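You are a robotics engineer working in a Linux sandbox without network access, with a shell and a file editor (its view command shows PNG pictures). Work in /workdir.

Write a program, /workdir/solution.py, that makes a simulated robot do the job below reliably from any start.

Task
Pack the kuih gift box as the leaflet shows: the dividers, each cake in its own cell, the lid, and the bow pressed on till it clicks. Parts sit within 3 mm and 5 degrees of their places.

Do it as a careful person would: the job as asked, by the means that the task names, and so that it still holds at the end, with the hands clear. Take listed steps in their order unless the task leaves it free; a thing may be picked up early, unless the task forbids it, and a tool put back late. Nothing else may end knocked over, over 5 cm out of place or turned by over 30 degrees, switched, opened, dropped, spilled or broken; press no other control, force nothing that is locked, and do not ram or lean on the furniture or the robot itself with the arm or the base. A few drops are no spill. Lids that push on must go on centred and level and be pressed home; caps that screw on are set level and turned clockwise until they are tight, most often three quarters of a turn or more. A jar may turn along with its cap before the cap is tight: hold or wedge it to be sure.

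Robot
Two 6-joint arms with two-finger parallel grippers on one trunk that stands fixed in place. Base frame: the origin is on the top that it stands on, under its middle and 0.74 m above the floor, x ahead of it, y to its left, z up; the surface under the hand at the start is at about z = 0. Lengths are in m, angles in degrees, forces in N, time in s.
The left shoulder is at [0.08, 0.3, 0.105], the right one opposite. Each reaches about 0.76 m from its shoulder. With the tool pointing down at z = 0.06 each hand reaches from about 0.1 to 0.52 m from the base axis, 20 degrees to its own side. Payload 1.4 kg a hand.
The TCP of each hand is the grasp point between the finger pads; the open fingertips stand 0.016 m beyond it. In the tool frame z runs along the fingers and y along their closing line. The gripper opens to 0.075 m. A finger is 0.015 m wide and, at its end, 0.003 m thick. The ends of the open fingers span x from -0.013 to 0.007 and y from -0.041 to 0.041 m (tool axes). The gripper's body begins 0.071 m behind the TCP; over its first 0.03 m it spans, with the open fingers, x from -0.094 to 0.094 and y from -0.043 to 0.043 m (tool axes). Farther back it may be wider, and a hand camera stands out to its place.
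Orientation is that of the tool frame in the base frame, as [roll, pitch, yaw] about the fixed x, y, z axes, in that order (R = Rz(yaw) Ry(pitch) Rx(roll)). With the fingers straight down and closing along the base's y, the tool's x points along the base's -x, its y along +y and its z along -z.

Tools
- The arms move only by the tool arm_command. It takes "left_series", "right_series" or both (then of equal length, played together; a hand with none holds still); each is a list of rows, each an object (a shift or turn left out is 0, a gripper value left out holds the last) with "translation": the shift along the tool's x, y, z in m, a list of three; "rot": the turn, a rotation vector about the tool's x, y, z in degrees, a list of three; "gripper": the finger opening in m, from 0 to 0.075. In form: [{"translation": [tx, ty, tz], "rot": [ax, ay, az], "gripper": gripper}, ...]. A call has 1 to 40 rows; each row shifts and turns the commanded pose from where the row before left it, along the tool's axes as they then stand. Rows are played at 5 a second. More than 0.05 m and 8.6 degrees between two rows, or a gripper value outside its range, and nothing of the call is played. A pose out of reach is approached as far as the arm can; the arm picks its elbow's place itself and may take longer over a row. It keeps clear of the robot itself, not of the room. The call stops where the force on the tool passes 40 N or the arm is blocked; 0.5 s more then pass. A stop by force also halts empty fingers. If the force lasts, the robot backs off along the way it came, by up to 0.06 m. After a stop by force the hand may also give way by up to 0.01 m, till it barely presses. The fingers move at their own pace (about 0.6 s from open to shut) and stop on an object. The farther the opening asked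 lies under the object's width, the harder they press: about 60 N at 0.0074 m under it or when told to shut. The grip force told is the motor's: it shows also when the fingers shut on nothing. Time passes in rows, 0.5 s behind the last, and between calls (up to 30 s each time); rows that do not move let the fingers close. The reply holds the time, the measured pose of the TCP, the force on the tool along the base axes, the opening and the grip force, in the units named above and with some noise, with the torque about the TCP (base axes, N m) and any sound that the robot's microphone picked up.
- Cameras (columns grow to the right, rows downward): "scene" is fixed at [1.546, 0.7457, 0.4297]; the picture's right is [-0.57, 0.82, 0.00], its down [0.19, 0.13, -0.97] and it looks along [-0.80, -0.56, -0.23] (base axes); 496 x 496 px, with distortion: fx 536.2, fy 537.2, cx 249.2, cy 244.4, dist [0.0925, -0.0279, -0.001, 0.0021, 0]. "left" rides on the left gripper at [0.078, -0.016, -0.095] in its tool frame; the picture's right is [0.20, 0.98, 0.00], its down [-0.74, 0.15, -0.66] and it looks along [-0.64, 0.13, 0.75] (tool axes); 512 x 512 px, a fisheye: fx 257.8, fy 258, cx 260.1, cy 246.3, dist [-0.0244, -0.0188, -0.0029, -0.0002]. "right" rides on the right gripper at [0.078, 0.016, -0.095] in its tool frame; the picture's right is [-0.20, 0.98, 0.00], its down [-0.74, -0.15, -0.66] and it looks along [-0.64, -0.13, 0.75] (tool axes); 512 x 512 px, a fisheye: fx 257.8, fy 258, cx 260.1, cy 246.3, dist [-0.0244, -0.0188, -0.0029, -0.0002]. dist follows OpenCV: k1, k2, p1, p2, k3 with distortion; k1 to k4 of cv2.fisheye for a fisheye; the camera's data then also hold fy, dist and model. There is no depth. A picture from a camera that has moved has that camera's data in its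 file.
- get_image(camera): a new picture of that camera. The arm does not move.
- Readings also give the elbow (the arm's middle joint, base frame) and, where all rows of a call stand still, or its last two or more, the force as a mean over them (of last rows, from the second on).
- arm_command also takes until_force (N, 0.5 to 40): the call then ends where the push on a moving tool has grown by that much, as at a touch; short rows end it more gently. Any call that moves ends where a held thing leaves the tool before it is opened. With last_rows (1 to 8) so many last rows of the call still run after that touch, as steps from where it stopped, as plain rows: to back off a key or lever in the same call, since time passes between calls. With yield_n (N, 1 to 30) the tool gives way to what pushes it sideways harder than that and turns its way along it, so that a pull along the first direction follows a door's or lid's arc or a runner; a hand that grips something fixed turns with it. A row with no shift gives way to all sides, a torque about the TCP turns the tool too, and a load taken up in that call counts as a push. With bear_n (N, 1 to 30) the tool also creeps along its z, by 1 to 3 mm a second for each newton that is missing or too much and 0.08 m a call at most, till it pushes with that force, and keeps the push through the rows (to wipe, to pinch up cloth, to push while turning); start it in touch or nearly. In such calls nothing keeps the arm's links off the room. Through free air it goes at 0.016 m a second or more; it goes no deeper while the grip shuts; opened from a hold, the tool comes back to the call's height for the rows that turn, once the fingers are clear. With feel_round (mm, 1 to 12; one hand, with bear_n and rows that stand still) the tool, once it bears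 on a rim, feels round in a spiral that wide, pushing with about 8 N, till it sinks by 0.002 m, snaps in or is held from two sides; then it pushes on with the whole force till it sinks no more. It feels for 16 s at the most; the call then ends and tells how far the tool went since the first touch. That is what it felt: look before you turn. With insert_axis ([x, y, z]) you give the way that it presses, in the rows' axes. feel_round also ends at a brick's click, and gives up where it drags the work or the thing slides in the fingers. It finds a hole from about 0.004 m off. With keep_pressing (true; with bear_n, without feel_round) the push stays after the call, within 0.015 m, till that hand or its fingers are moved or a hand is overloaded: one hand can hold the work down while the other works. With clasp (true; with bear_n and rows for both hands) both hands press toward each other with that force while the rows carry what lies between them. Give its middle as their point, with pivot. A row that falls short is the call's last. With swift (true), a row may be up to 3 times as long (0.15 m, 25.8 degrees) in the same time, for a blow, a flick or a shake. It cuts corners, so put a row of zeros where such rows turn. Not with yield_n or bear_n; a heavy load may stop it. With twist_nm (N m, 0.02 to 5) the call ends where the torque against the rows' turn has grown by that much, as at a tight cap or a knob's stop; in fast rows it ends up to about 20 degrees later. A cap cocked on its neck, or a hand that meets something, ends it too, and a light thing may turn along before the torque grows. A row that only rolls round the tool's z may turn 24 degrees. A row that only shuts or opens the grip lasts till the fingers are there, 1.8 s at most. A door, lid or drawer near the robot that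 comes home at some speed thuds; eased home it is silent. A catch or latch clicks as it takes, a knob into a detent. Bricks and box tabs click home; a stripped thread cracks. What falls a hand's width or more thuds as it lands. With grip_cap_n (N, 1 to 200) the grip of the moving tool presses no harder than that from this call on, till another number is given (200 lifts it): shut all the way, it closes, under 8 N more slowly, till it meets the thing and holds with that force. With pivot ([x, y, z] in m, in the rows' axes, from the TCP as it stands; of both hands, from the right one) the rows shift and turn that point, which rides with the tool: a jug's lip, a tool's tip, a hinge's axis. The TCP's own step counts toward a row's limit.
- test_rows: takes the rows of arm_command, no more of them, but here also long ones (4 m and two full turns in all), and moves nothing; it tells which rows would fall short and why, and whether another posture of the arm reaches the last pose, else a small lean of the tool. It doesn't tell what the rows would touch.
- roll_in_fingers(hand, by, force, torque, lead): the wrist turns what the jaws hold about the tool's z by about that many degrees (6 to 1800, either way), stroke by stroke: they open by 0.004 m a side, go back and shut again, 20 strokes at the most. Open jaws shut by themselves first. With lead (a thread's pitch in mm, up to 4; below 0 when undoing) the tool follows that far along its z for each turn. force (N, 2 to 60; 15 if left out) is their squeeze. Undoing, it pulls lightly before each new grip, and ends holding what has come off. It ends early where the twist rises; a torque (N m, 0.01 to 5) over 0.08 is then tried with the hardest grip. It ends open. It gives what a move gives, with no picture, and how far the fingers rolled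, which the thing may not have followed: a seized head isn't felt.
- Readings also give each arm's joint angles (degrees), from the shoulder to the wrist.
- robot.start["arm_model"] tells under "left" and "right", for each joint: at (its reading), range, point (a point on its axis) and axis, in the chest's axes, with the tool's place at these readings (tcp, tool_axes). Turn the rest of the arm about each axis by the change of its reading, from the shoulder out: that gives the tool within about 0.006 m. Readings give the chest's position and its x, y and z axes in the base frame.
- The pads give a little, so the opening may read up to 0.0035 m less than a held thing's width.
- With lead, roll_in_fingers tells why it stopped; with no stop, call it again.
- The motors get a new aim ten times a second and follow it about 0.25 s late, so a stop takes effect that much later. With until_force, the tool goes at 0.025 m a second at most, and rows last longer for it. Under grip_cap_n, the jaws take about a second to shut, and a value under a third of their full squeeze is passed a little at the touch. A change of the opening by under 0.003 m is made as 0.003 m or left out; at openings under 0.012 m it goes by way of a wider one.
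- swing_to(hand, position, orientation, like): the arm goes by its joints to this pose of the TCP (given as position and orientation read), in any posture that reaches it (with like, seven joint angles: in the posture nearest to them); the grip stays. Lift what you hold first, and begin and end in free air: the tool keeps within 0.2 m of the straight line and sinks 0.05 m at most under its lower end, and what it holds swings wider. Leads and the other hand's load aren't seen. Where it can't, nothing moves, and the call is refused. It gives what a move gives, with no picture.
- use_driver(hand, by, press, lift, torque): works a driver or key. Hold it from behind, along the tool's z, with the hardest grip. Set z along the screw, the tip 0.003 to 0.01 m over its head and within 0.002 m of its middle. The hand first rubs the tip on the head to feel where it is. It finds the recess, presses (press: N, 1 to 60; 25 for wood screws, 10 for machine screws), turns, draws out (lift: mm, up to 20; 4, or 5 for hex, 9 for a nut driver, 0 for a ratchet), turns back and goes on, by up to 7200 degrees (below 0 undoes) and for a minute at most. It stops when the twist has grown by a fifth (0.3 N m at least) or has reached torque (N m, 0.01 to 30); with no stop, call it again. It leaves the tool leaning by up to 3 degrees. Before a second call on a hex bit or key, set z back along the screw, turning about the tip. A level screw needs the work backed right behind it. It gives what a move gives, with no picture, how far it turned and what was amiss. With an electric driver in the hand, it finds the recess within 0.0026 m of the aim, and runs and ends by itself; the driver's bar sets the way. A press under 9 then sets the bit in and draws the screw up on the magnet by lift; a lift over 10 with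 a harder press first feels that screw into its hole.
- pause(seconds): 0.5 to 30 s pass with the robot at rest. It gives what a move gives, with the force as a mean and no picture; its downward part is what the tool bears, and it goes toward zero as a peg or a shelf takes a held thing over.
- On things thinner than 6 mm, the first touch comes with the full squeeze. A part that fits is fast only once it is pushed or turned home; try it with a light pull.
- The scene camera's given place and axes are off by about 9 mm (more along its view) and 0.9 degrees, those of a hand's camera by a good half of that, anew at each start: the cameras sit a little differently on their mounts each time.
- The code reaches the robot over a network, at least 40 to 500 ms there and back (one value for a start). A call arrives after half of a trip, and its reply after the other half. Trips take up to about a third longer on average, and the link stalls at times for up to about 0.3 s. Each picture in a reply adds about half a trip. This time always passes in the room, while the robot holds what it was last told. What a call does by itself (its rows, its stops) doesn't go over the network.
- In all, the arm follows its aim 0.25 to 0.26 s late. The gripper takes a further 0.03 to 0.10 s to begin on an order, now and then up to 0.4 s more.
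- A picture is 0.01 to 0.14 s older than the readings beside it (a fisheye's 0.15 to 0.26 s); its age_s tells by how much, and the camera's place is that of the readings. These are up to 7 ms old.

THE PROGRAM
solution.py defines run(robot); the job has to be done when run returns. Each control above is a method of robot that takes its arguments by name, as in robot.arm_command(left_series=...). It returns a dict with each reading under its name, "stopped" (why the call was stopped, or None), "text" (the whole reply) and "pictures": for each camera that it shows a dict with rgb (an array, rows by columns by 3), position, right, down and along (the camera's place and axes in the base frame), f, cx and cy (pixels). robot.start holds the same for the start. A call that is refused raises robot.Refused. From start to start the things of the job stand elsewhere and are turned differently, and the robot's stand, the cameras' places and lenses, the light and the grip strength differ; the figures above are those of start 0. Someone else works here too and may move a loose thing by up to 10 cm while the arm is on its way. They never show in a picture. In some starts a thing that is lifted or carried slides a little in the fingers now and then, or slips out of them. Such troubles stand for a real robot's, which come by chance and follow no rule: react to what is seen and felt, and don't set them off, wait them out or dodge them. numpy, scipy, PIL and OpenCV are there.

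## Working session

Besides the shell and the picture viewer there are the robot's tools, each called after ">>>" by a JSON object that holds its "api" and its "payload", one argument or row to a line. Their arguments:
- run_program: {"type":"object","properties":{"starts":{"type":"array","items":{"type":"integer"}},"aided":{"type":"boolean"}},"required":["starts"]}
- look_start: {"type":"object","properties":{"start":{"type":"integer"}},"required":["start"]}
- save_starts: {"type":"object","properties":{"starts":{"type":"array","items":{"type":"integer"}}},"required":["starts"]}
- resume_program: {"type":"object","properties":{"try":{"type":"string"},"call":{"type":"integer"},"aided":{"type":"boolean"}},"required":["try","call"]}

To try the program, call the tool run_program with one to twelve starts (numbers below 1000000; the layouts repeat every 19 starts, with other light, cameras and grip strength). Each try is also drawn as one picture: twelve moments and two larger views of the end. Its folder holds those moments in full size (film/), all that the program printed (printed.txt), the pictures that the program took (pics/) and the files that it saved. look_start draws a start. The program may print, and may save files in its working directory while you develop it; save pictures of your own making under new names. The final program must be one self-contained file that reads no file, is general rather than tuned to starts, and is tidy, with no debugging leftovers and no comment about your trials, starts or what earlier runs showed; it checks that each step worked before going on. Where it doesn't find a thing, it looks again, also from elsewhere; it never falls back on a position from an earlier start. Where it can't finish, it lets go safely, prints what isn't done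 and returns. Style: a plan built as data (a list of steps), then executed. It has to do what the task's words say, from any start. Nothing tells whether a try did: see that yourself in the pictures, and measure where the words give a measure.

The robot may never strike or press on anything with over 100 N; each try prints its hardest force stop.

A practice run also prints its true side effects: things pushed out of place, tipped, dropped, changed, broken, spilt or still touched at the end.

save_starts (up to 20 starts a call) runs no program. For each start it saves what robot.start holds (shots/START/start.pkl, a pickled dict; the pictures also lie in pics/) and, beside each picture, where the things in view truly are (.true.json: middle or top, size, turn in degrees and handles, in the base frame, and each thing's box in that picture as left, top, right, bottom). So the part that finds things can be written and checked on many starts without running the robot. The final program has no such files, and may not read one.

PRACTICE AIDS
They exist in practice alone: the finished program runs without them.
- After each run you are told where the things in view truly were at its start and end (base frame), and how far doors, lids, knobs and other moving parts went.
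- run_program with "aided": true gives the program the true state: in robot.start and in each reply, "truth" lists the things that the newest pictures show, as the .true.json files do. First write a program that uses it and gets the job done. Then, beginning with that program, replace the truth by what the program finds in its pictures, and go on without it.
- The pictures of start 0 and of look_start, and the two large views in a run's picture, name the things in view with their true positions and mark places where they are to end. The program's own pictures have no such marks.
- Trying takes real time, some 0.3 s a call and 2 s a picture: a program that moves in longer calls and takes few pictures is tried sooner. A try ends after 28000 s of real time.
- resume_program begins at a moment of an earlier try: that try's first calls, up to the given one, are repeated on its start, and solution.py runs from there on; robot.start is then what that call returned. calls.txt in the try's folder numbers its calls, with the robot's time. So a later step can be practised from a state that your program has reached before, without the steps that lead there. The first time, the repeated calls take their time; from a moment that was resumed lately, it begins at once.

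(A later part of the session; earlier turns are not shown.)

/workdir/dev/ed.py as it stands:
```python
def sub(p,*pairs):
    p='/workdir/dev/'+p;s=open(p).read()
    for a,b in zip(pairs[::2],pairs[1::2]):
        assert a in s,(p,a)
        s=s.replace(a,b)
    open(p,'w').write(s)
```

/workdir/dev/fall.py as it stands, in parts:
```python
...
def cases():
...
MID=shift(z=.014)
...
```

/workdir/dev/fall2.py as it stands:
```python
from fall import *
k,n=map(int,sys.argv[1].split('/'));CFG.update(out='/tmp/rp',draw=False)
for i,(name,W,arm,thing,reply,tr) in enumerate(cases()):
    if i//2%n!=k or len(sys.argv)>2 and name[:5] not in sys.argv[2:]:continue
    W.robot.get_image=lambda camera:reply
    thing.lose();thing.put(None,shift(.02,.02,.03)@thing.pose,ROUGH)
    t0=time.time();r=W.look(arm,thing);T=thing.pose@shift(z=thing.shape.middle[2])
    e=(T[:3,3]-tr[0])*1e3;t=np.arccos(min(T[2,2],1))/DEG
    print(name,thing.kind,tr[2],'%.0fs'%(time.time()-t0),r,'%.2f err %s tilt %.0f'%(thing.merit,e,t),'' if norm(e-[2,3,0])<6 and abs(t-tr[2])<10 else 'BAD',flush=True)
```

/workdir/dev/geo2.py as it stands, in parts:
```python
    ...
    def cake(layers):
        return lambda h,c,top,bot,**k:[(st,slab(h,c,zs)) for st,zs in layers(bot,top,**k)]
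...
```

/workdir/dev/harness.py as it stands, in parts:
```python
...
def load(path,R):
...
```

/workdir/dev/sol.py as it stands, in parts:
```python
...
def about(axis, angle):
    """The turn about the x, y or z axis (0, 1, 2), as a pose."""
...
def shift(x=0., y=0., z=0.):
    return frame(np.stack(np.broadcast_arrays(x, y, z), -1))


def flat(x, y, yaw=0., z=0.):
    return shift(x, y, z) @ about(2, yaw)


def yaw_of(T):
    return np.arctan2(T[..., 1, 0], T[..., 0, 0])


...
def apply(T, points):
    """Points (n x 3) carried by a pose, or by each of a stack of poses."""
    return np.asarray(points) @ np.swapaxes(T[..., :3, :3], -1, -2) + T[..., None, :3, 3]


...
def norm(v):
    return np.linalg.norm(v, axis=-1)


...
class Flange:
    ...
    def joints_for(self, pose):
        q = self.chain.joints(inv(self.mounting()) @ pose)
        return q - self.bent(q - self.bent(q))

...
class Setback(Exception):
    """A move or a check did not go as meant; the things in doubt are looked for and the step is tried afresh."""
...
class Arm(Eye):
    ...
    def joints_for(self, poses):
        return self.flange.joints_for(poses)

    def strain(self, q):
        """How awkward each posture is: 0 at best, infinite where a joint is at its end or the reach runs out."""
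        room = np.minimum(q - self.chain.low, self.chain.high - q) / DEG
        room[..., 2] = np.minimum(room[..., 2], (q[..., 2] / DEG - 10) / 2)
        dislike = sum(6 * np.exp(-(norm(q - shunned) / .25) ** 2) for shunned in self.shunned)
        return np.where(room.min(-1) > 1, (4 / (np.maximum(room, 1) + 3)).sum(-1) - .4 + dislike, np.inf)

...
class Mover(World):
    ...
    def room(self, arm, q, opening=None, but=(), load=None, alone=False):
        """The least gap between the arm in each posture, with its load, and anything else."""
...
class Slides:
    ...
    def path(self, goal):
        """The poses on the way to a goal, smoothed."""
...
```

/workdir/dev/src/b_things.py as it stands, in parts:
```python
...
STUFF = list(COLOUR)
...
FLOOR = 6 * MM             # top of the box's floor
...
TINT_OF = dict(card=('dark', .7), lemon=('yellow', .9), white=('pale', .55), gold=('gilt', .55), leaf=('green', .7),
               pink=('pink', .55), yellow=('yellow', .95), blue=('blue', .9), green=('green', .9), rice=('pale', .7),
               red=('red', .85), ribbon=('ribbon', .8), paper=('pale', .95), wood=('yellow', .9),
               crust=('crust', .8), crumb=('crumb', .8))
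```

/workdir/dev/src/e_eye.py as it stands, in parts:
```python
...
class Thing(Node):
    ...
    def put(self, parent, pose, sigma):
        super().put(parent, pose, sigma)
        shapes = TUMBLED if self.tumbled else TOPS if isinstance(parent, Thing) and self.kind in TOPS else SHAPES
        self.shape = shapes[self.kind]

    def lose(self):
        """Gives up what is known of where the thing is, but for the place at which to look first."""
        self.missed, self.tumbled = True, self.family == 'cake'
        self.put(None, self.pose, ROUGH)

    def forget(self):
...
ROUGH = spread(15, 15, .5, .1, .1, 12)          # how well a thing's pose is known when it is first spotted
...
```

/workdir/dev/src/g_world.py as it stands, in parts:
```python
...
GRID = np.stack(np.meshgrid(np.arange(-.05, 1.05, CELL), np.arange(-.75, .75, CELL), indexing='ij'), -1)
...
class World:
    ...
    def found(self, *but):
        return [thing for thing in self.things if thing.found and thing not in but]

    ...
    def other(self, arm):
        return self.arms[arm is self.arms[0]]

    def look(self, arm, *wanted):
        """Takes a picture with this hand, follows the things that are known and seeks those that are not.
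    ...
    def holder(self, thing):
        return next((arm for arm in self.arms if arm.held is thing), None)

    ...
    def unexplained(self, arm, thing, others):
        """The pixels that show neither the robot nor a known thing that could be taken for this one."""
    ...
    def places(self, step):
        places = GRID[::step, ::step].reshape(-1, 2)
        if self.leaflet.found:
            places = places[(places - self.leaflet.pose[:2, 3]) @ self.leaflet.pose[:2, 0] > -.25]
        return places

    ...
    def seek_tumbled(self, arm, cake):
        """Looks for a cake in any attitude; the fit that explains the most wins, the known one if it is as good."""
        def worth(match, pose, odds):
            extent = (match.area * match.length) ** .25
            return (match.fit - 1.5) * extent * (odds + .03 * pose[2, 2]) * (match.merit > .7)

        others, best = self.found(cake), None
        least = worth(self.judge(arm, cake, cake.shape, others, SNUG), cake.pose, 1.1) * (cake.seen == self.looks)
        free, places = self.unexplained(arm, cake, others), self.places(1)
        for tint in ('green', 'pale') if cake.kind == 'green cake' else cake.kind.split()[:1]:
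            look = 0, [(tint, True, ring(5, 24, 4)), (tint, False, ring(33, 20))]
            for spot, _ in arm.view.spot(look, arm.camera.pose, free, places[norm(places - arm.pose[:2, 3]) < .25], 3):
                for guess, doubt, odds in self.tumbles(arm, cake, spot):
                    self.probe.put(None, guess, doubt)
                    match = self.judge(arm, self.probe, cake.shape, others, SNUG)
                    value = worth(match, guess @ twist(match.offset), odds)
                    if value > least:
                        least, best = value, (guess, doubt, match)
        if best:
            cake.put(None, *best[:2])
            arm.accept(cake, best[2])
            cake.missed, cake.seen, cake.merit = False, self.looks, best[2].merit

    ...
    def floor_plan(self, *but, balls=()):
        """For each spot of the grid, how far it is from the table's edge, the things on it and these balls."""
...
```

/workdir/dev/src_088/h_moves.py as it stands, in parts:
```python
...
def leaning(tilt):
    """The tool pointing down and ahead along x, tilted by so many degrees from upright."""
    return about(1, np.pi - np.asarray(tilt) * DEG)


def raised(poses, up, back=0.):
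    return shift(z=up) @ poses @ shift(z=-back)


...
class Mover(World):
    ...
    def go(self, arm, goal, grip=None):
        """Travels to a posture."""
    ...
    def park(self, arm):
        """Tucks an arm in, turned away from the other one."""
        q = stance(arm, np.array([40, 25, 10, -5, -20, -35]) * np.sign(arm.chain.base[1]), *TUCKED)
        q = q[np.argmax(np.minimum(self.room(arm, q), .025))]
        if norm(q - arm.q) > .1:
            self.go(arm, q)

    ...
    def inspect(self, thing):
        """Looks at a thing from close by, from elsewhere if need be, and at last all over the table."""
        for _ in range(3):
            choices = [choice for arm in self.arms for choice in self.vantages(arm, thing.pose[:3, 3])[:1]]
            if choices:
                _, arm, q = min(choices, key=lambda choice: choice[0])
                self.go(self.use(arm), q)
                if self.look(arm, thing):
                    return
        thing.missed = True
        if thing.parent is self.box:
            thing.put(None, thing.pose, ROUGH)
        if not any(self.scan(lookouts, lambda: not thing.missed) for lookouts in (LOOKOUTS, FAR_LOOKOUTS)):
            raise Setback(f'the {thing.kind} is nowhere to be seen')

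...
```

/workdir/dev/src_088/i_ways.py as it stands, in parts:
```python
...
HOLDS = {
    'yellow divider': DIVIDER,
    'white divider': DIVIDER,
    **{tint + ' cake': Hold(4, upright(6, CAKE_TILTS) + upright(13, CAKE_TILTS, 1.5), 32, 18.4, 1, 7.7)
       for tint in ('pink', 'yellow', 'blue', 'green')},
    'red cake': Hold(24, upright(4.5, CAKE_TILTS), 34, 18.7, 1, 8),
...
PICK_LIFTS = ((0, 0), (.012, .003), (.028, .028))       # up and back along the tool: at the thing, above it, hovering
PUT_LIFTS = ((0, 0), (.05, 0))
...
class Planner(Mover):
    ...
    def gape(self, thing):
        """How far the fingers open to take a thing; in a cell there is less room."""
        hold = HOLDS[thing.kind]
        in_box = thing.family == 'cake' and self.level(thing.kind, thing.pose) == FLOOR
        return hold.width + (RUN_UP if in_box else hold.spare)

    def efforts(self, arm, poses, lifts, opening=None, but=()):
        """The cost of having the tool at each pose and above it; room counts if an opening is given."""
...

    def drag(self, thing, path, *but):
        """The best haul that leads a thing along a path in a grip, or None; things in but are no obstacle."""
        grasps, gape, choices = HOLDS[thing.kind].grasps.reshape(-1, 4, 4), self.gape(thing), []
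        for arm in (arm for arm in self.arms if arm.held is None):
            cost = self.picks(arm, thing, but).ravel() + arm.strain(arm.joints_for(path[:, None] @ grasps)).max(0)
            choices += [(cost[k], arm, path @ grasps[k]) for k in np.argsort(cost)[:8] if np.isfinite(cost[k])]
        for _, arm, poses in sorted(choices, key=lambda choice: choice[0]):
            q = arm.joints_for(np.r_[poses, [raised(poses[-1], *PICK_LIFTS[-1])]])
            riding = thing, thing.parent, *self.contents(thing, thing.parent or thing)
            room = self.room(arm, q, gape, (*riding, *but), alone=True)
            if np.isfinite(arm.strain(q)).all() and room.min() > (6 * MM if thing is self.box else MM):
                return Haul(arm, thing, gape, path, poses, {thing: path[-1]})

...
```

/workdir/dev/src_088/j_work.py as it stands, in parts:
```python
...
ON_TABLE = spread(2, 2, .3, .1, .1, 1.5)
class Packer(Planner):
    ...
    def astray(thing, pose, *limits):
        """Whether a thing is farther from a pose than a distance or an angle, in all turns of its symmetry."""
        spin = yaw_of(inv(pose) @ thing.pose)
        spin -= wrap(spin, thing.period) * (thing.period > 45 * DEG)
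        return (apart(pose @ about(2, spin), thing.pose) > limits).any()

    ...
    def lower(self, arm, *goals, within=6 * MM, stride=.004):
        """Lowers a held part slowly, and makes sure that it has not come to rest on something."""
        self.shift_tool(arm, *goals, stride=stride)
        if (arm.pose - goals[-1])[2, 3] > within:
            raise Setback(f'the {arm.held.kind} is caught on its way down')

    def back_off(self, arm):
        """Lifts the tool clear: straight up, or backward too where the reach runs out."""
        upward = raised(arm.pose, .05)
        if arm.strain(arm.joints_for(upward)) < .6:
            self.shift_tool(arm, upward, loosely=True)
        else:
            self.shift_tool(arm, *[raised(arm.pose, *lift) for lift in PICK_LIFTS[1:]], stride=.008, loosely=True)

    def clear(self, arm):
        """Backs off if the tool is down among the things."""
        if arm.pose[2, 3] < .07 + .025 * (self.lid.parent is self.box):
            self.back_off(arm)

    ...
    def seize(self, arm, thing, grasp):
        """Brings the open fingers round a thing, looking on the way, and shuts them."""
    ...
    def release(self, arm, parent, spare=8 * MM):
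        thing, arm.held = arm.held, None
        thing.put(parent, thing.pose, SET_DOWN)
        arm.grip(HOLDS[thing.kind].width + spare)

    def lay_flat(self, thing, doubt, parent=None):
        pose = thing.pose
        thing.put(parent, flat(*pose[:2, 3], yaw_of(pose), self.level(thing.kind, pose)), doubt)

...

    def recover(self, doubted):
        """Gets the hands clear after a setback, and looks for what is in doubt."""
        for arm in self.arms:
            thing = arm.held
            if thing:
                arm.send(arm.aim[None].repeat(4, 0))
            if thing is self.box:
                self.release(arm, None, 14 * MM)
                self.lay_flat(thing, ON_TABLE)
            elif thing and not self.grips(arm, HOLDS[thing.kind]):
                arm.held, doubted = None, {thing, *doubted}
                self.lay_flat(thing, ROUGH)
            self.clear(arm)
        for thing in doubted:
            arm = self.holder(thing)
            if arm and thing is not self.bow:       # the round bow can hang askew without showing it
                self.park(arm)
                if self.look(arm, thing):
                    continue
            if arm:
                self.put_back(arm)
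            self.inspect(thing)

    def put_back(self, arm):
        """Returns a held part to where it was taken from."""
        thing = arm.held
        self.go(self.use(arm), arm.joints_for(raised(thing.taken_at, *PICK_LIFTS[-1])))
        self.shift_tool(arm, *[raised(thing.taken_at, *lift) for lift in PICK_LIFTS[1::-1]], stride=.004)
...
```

```bash
cd /workdir/dev; python3 - <<'E'
from ed import sub
sub('src/e_eye.py',"""    def lose(self):
        \"\"\"Gives up what is known of where the thing is, but for the place at which to look first.\"\"\"
        self.missed, self.tumbled = True, self.family == 'cake'
        self.put(None, self.pose, ROUGH)
""","""    def tumble(self):
        self.tumbled = True
        self.put(None, self.pose, ROUGH)
""")
sub('src/g_world.py',"""        others, best = self.found(cake), None
        least = worth""","""        others, best, places = self.found(cake), None, self.places(1)
        least = worth""","""        free, places = self.unexplained(arm, cake, others), self.places(1)
        for tint in ('green', 'pale') if cake.kind == 'green cake' else cake.kind.split()[:1]:
""","""        for tint in ('green', 'pale') if cake.kind == 'green cake' else cake.kind.split()[:1]:
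            free = self.unexplained(arm, cake, [other for other in others if tint in tints_of(other.shape)])
""")
sub('src/b_things.py',"""               crust=('crust', .8), crumb=('crumb', .8))
""","""               crust=('crust', .8), crumb=('crumb', .8))


def tints_of(shape):
    return {tint for stuff, (tint, _) in TINT_OF.items() if STUFF.index(stuff) in shape.stuff}
""")
sub('src/h_moves.py',"""        thing.missed = True
        if thing.parent is self.box:""","""        thing.missed = True
        if thing.family == 'cake' and not thing.tumbled:
            thing.tumble()
            raise Setback(f'the {thing.kind} is gone from its place')
        if thing.parent is self.box:""")
sub('src/i_ways.py',"""    def drag(self, thing, path, *but):""","""    def righting(self, cake):
        \"\"\"The best arm, grasp and tool pose to stand a tumbled cake on the table, as nearly upright as it goes.\"\"\"
        depths, tilts, choices = np.array([0, 6]), np.arange(-30, 57, 4), []
        pads = shift(2 * MM, 0, -(6 + depths) * MM)
        rolled = shift(z=cake.shape.middle[2]) @ about(1, np.arange(0, 360, 8) * DEG)
        grasps = (HOLDS[cake.kind].turns[:, None] @ rolled[:, None] @ pads).reshape(-1, len(depths), 4, 4)
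        spots = GRID[::5, ::5][self.floor_plan(cake)[::5, ::5] > .045]
        slants = 12 * (1 - (leaning(tilts) @ inv(grasps[:, :1]))[..., 2, 2])
        for arm in self.arms:
            picks = self.efforts(arm, cake.pose @ grasps, PICK_LIFTS, self.gape(cake), [cake]) + depths / 10
            headings = np.arctan2(*(spots - arm.chain.base[:2]).T[::-1])
            tools = flat(*spots.T, headings, .016)[:, None] @ leaning(tilts)
            puts = self.efforts(arm, tools @ pads[0], PUT_LIFTS, self.gape(cake), [cake])
            puts += 3 * norm(spots - cake.pose[:2, 3])[:, None]
            costs = picks.min(1)[:, None] + slants + puts.min(0)
            k, tilt = np.unravel_index(costs.argmin(), costs.shape)
            grasp, tool = grasps[k, picks[k].argmin()], tools[puts[:, tilt].argmin(), tilt] @ pads[picks[k].argmin()]
            lowest = apply(tool @ inv(grasp), np.concatenate(cake.shape.corners))[:, 2].min()
            choices.append((costs.min(), arm, grasp, raised(tool, MM - lowest)))
        cost, *best = min(choices, key=lambda choice: choice[0])
        if np.isinf(cost):
            raise Setback(f'there is no way to take up the fallen {cake.kind}')
        return best

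    def drag(self, thing, path, *but):""")
sub('src/j_work.py',"""    def recover(self, doubted):
        \"\"\"Gets the hands clear after a setback, and looks for what is in doubt.\"\"\"
""","""    def locate(self, cake):
        \"\"\"Looks at a tumbled cake from here and there, till one picture bears out the one before.\"\"\"
        for _ in range(4):
            believed = cake.pose
            self.inspect(cake)
            if not self.astray(cake, believed, 6 * MM, 10 * DEG):
                return
        raise Setback(f'it is not clear how the {cake.kind} lies')

    def set_upright(self, cake):
        \"\"\"Turns a tumbled cake over, as often as it takes to make it stand flat.\"\"\"
        for _ in range(4):
            self.locate(cake)
            pose, level = cake.pose, self.level(cake.kind, cake.pose)
            if not self.astray(cake, flat(*pose[:2, 3], yaw_of(pose), level), 7 * MM, 7 * DEG):
                cake.tumbled = False
                return self.lay_flat(cake, ON_TABLE, self.box if level == FLOOR else None)
            arm, grasp, goal = self.righting(cake)
            self.seize(arm, cake, grasp)
            self.back_off(arm)
            self.go(arm, arm.joints_for(raised(goal, PUT_LIFTS[-1][0])))
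            self.lower(arm, goal, stride=.006)
            self.release(arm, None)
            self.back_off(arm)
        raise Setback(f'the {cake.kind} will not stand upright')

    def recover(self, doubted):
        \"\"\"Gets the hands clear after a setback, looks for what is in doubt and sets up what has fallen.\"\"\"
""","""                self.lay_flat(thing, ROUGH)
            self.clear(arm)
        for thing in doubted:
            arm = self.holder(thing)
            if arm and thing is not self.bow:       # the round bow can hang askew without showing it
                self.park(arm)
                if self.look(arm, thing):
                    continue
            if arm:
                self.put_back(arm)
            self.inspect(thing)
""","""                self.lay_flat(thing, ROUGH)
                if thing.family == 'cake':
                    thing.tumble()
            self.clear(arm)
        for thing in [thing for thing in self.things if thing in doubted or thing.tumbled]:
            arm = self.holder(thing)
            if arm and thing is not self.bow and not thing.tumbled:     # the round bow can hang askew unseen
                self.park(arm)
                if self.look(arm, thing):
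                    continue
            if arm:
                self.put_back(arm)
            self.inspect(thing)
            if thing.tumbled:
                self.set_upright(thing)
""")
sub('fall2.py',"thing.lose();","thing.tumble();","""    print(name,""","""    try:
        a,g,goal=W.righting(thing);how='%s pick %.0f put %.0f -> %.0f at %s'%(a.side,np.arccos(-(thing.pose@g)[2,2])/DEG,np.arccos(-goal[2,2])/DEG,np.arccos((goal@inv(g))[2,2])/DEG,goal[:3,3]*1e3)
    except Setback as x:how=x
    print(name,""","else 'BAD',","else 'BAD',how,")
E
python3 build.py; export OMP_NUM_THREADS=1; (python3 fall2.py 0/2 > /tmp/a.txt 2>&1 & python3 fall2.py 1/2 > /tmp/b.txt 2>&1; wait); sort /tmp/a.txt /tmp/b.txt | cut -c1-140
```

```text
084_0_0 blue cake 90 7s True 0.90 err [-0.6  2.1  0.1] tilt 90  there is no way to take up the fallen blue cake
084_0_1 blue cake 90 12s True 0.94 err [-0.5  2.3  0.3] tilt 90  there is no way to take up the fallen blue cake
084_1_0 red cake 123 3s True 0.79 err [-0.1  0.9 -0.6] tilt 125  there is no way to take up the fallen red cake
084_1_1 red cake 123 3s True 0.74 err [-1.   2.  -0.4] tilt 127  right pick 34 put 50 -> 106 at [450.7 -94.9  23.8]
084_2_0 green cake 16 26s True 0.91 err [ 0.2  1.3 -1.1] tilt 16  left pick 13 put 6 -> 2 at [367.5 210.7  21.3]
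084_2_1 green cake 16 27s True 0.95 err [1.1 0.1 0.9] tilt 25  left pick 29 put 6 -> 2 at [367.5 210.7  21.3]
084_5_0 pink cake 90 15s True 0.88 err [0.  2.6 0. ] tilt 90  there is no way to take up the fallen pink cake
084_5_1 pink cake 90 15s True 0.89 err [-0.3  2.8  0.1] tilt 90  there is no way to take up the fallen pink cake
084_6_0 yellow cake 90 15s True 0.87 err [-1.6  2.   0.4] tilt 90  there is no way to take up the fallen yellow cake
084_6_1 yellow cake 90 16s True 0.86 err [-1.5  2.2  0.3] tilt 90  there is no way to take up the fallen yellow cake
086_0_0 pink cake 13 8s True 0.85 err [12.4 -3.6 -5.8] tilt 159 BAD left pick 48 put 30 -> 110 at [194.2 269.   32.2]
086_0_1 pink cake 13 8s True 0.86 err [4.6 3.6 0.1] tilt 14  left pick 30 put 42 -> 2 at [364.5 270.5  18.7]
086_1_0 blue cake 0 16s True 0.89 err [3.2 1.5 2.4] tilt 2  right pick 18 put 18 -> 2 at [277.5 -62.8  20.6]
086_1_1 blue cake 0 12s True 0.90 err [2.2 2.5 2. ] tilt 1  right pick 19 put 18 -> 2 at [277.5 -62.8  20.6]
086_2_0 red cake 180 3s True 0.86 err [3.4 3.  2.4] tilt 176  left pick 43 put 30 -> 110 at [224.2 269.2  28.8]
086_2_1 red cake 180 3s True 0.83 err [0.8 3.5 5. ] tilt 176  left pick 44 put 30 -> 110 at [221.2 269.8  23.6]
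086_3_0 green cake 90 31s True 0.89 err [3.9 3.3 0. ] tilt 90  left pick 38 put 30 -> 22 at [194.2 269.   31.4]
086_3_1 green cake 90 31s True 0.90 err [ 4.2  3.3 -0. ] tilt 90  left pick 38 put 30 -> 22 at [194.2 269.   31.4]
086_5_0 blue cake 0 6s True 0.84 err [ 5.7  3.1 -1.6] tilt 3  right pick 41 put 46 -> 2 at [425.4 -33.4  18.3]
086_5_1 blue cake 0 15s True 0.91 err [3.8 3.4 1.4] tilt 1  right pick 45 put 46 -> 2 at [425.4 -33.4  18.3]
086_6_0 pink cake 90 8s True 0.88 err [ 5.1  2.4 -0.2] tilt 90  left pick 18 put 50 -> 58 at [569.6 241.2  28.2]
086_6_1 pink cake 90 16s True 0.85 err [5.  2.7 0.1] tilt 90  left pick 18 put 50 -> 58 at [569.6 241.2  28.2]
086_7_0 yellow cake 90 16s True 0.93 err [ 3.5  2.8 -0. ] tilt 90  right pick 46 put 30 -> 14 at [ 190.9 -179.1   24.7]
086_7_1 yellow cake 90 15s True 0.88 err [ 3.7  2.4 -0.1] tilt 90  right pick 46 put 30 -> 14 at [ 190.9 -179.1   24.7]
087_0_0 red cake 0 3s True 0.94 err [ 1.7  3.6 -5.1] tilt 1  left pick 11 put 14 -> 2 at [190.8 209.5  26.9]
087_0_1 red cake 0 3s True 0.94 err [ 1.4  4.  -4.3] tilt 1  left pick 12 put 14 -> 2 at [190.8 209.5  26.9]
087_1_0 green cake 0 30s True 0.88 err [ 1.5  3.8 -0.4] tilt 0  left pick 20 put 18 -> 2 at [425.1  92.8  26.3]
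087_1_1 green cake 0 31s True 0.89 err [ 1.4  3.4 -0.4] tilt 0  left pick 28 put 26 -> 2 at [423.9  93.5  25.5]
087_2_0 green cake 90 20s True 0.93 err [2.  4.9 0.2] tilt 90  there is no way to take up the fallen green cake
087_2_1 green cake 90 24s True 0.89 err [1.8 4.9 0.1] tilt 90  there is no way to take up the fallen green cake
087_3_0 blue cake 90 11s True 0.95 err [ 1.   3.8 -0.1] tilt 90  left pick 38 put 46 -> 6 at [450.9 124.1  23.5]
087_3_1 blue cake 90 7s True 0.94 err [ 1.1  3.8 -0.2] tilt 90  left pick 38 put 46 -> 6 at [450.9 124.1  23.5]
087_4_0 pink cake 61 7s True 0.84 err [ 4.1 -1.6 -8.9] tilt 162 BAD left pick 43 put 50 -> 90 at [450.4 124.3  23.2]
087_4_1 pink cake 61 14s True 0.87 err [ 1.4  3.9 -1.4] tilt 61  left pick 36 put 26 -> 10 at [190.8 239.7  23.8]
087_5_0 yellow cake 87 16s True 0.95 err [ 4.6  4.7 -4.5] tilt 84  there is no way to take up the fallen yellow cake
087_5_1 yellow cake 87 14s True 0.94 err [ 2.7  3.9 -2.7] tilt 85  there is no way to take up the fallen yellow cake
```

```bash
cd /workdir/dev; cat > fall4.py <<'E'
from fall import *
CFG.update(out='/tmp/rp',draw=False)
for i,(name,W,arm,cake,reply,tr) in enumerate(cases()):
    if name not in sys.argv[1:]:continue
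    W.robot.get_image=lambda camera:reply
    f=f'/tmp/pose_{name}.pkl';cake.tumble()
    if os.path.exists(f):cake.put(None,pickle.load(open(f,'rb')),SNUG)
    else:W.look(arm,cake);pickle.dump(cake.pose,open(f,'wb'))
    P=inv(W.box.pose)@cake.pose@MID;print(name,P[:3,3]*1e3,'top',P[:3,2],'box yaw %.0f'%(yaw_of(W.box.pose)/DEG),W.box.pose[:2,3]*1e3)
    for d in (0,6,10):
        grasps=(HOLDS[cake.kind].turns[:,None]@(MID@about(1,np.arange(0,360,8)*DEG))[:,None]@shift(2*MM,0,-(6+np.array([d]))*MM)).reshape(-1,4,4)
        for a in W.arms:
            T=cake.pose@grasps;q=a.joints_for(np.array([raised(T,*l) for l in PICK_LIFTS]));ok=np.isfinite(a.strain(q).max(0))
            if not ok.any():print(' ',d,a.side,'unreachable');continue
            r=W.room(a,q[:,ok],W.gape(cake),[cake],alone=True);k=np.argsort(-r.min(0))[:3]
            balls=a.balls(q[0,ok][k[0]],W.gape(cake));w=min(W.found(cake),key=lambda t:t.bulk.gap(t.pose,balls))
            print(' ',d,a.side,ok.sum(),[(int(np.flatnonzero(ok)[j]),int(np.arccos(-T[ok][j,2,2])/DEG),(r[:,j]*1e3).round(1).tolist()) for j in k[:2]],w.kind)
E
python3 fall4.py 084_0_0 084_5_0 084_6_0 086_6_0 087_2_0 087_5_0
```

```text
084_0_0 [66.8  7.  21.8] top [1.  0.1 0. ] box yaw -179 [449.1  52.9]
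  0 left 13 [(78, 6, [-3.1, -0.5, 30.9]), (77, 14, [-3.1, -1.0, 29.4])] yellow divider
  0 right 18 [(77, 14, [-3.1, -1.0, 26.8]), (76, 22, [-3.1, -0.9, 27.5])] yellow divider
  6 left 13 [(78, 6, [-2.0, 5.3, 36.9]), (77, 14, [-2.0, 4.3, 35.2])] yellow divider
  6 right 18 [(77, 14, [-2.0, 4.3, 26.9]), (76, 22, [-2.1, 3.2, 33.1])] yellow divider
  10 left 13 [(78, 6, [-1.7, 9.3, 40.9]), (77, 14, [-2.1, 8.1, 39.1])] yellow divider
  10 right 18 [(77, 14, [-2.1, 8.1, 27.0]), (76, 22, [-2.2, 6.9, 33.3])] yellow divider
084_5_0 [ 54.4 -49.2  21.8] top [ 0.3 -1.  -0. ] box yaw -179 [449.1  53.1]
  0 left 13 [(72, 54, [-1.3, 0.4, 17.1]), (73, 46, [-1.4, 0.3, 20.0])] box
  0 right 30 [(143, 25, [-2.8, -0.2, 26.4]), (142, 33, [-3.8, 0.1, 22.5])] white divider
  6 left 13 [(73, 46, [-0.2, 3.1, 24.1]), (74, 38, [-0.5, 3.6, 27.5])] white divider
  6 right 31 [(143, 25, [-2.9, 2.6, 31.8]), (83, 33, [-3.2, 5.9, 29.8])] white divider
  10 left 13 [(73, 46, [0.9, 5.2, 26.9]), (74, 38, [0.8, 6.1, 30.6])] white divider
  10 right 32 [(143, 25, [-2.3, 6.1, 35.4]), (142, 33, [-2.4, 4.8, 32.3])] white divider
084_6_0 [-65.9 -49.1  22.2] top [1.  0.1 0. ] box yaw -179 [449.1  53. ]
  0 left 26 [(74, 38, [-2.6, -1.4, 23.1]), (75, 30, [-2.6, -1.2, 25.6])] yellow divider
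  0 right 41 [(73, 46, [-4.8, -3.5, 21.4]), (72, 54, [-6.2, -7.8, 7.8])] box
  6 left 23 [(76, 22, [-1.7, 4.5, 33.4]), (75, 30, [-1.7, 3.4, 30.3])] yellow divider
  6 right 41 [(73, 46, [-9.1, 0.7, 24.6]), (72, 54, [-10.2, -12.6, 11.3])] box
  10 left 22 [(74, 38, [-1.4, 5.6, 31.0]), (75, 30, [-1.4, 6.9, 34.3])] yellow divider
  10 right 40 [(73, 46, [-10.6, 2.3, 27.3]), (72, 54, [-13.4, -15.8, 13.7])] box
086_6_0 [ -0.2 -75.9  21.8] top [-0. -1. -0.] box yaw 99 [448.2 118.3]
  0 left 20 [(141, 42, [1.7, 5.4, 26.9]), (142, 34, [1.7, 5.7, 26.9])] box
  0 right 41 [(141, 42, [1.7, 5.4, 26.9]), (140, 50, [-5.9, -1.3, 18.0])] box
  6 left 19 [(142, 34, [4.3, 7.1, 31.4]), (143, 26, [3.4, 7.5, 31.8])] box
  6 right 41 [(141, 42, [3.6, 6.8, 31.0]), (140, 50, [-5.9, -2.5, 21.9])] white divider
  10 left 19 [(143, 26, [5.1, 9.5, 33.8]), (142, 34, [4.6, 8.6, 32.3])] box
  10 right 41 [(141, 42, [1.0, 7.9, 31.5]), (140, 50, [-6.7, -4.2, 24.4])] box
087_2_0 [-54.7  -5.6  22.2] top [-0.1 -1.   0. ] box yaw -128 [321.8 332.4]
  0 left 25 [(73, 46, [-1.3, 0.5, 20.4]), (74, 38, [-1.3, 0.3, 23.2])] white divider
  0 right 18 [(39, 89, [-36.8, -31.0, -22.8]), (93, 89, [-36.8, -33.4, -33.1])] bow
  6 left 24 [(73, 46, [-0.6, 2.0, 24.6]), (72, 54, [-0.6, 1.5, 21.1])] white divider
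  6 right 18 [(39, 89, [-36.8, -34.6, -22.5]), (93, 89, [-36.8, -36.1, -31.0])] bow
  10 left 24 [(73, 46, [-0.2, 4.3, 27.4]), (74, 38, [-0.2, 5.4, 31.1])] white divider
  10 right 20 [(39, 89, [-36.8, -35.7, -22.4]), (93, 89, [-36.8, -34.2, -27.6])] bow
087_5_0 [38.2 70.8 37.4] top [-0.1 -1.   0.1] box yaw -128 [322.4 332.4]
  0 left 18 [(72, 66, [-6.9, -1.3, 18.3]), (71, 70, [-7.5, -1.3, 17.5])] pink cake
  0 right 19 [(99, 39, [-9.9, -3.0, 28.8]), (38, 50, [-10.0, -2.5, 27.8])] yellow cake
  6 left 17 [(72, 66, [-4.7, 0.2, 20.3]), (71, 70, [-6.7, -0.3, 18.9])] pink cake
  6 right 19 [(101, 33, [-9.0, 3.4, 36.9]), (100, 35, [-9.2, 2.5, 31.0])] yellow cake
  10 left 17 [(71, 70, [-5.8, 0.9, 20.6]), (72, 66, [-6.4, 0.8, 22.1])] pink cake
  10 right 19 [(95, 62, [-7.2, 0.4, 24.7]), (36, 39, [-7.2, 7.1, 37.3])] yellow cake
```

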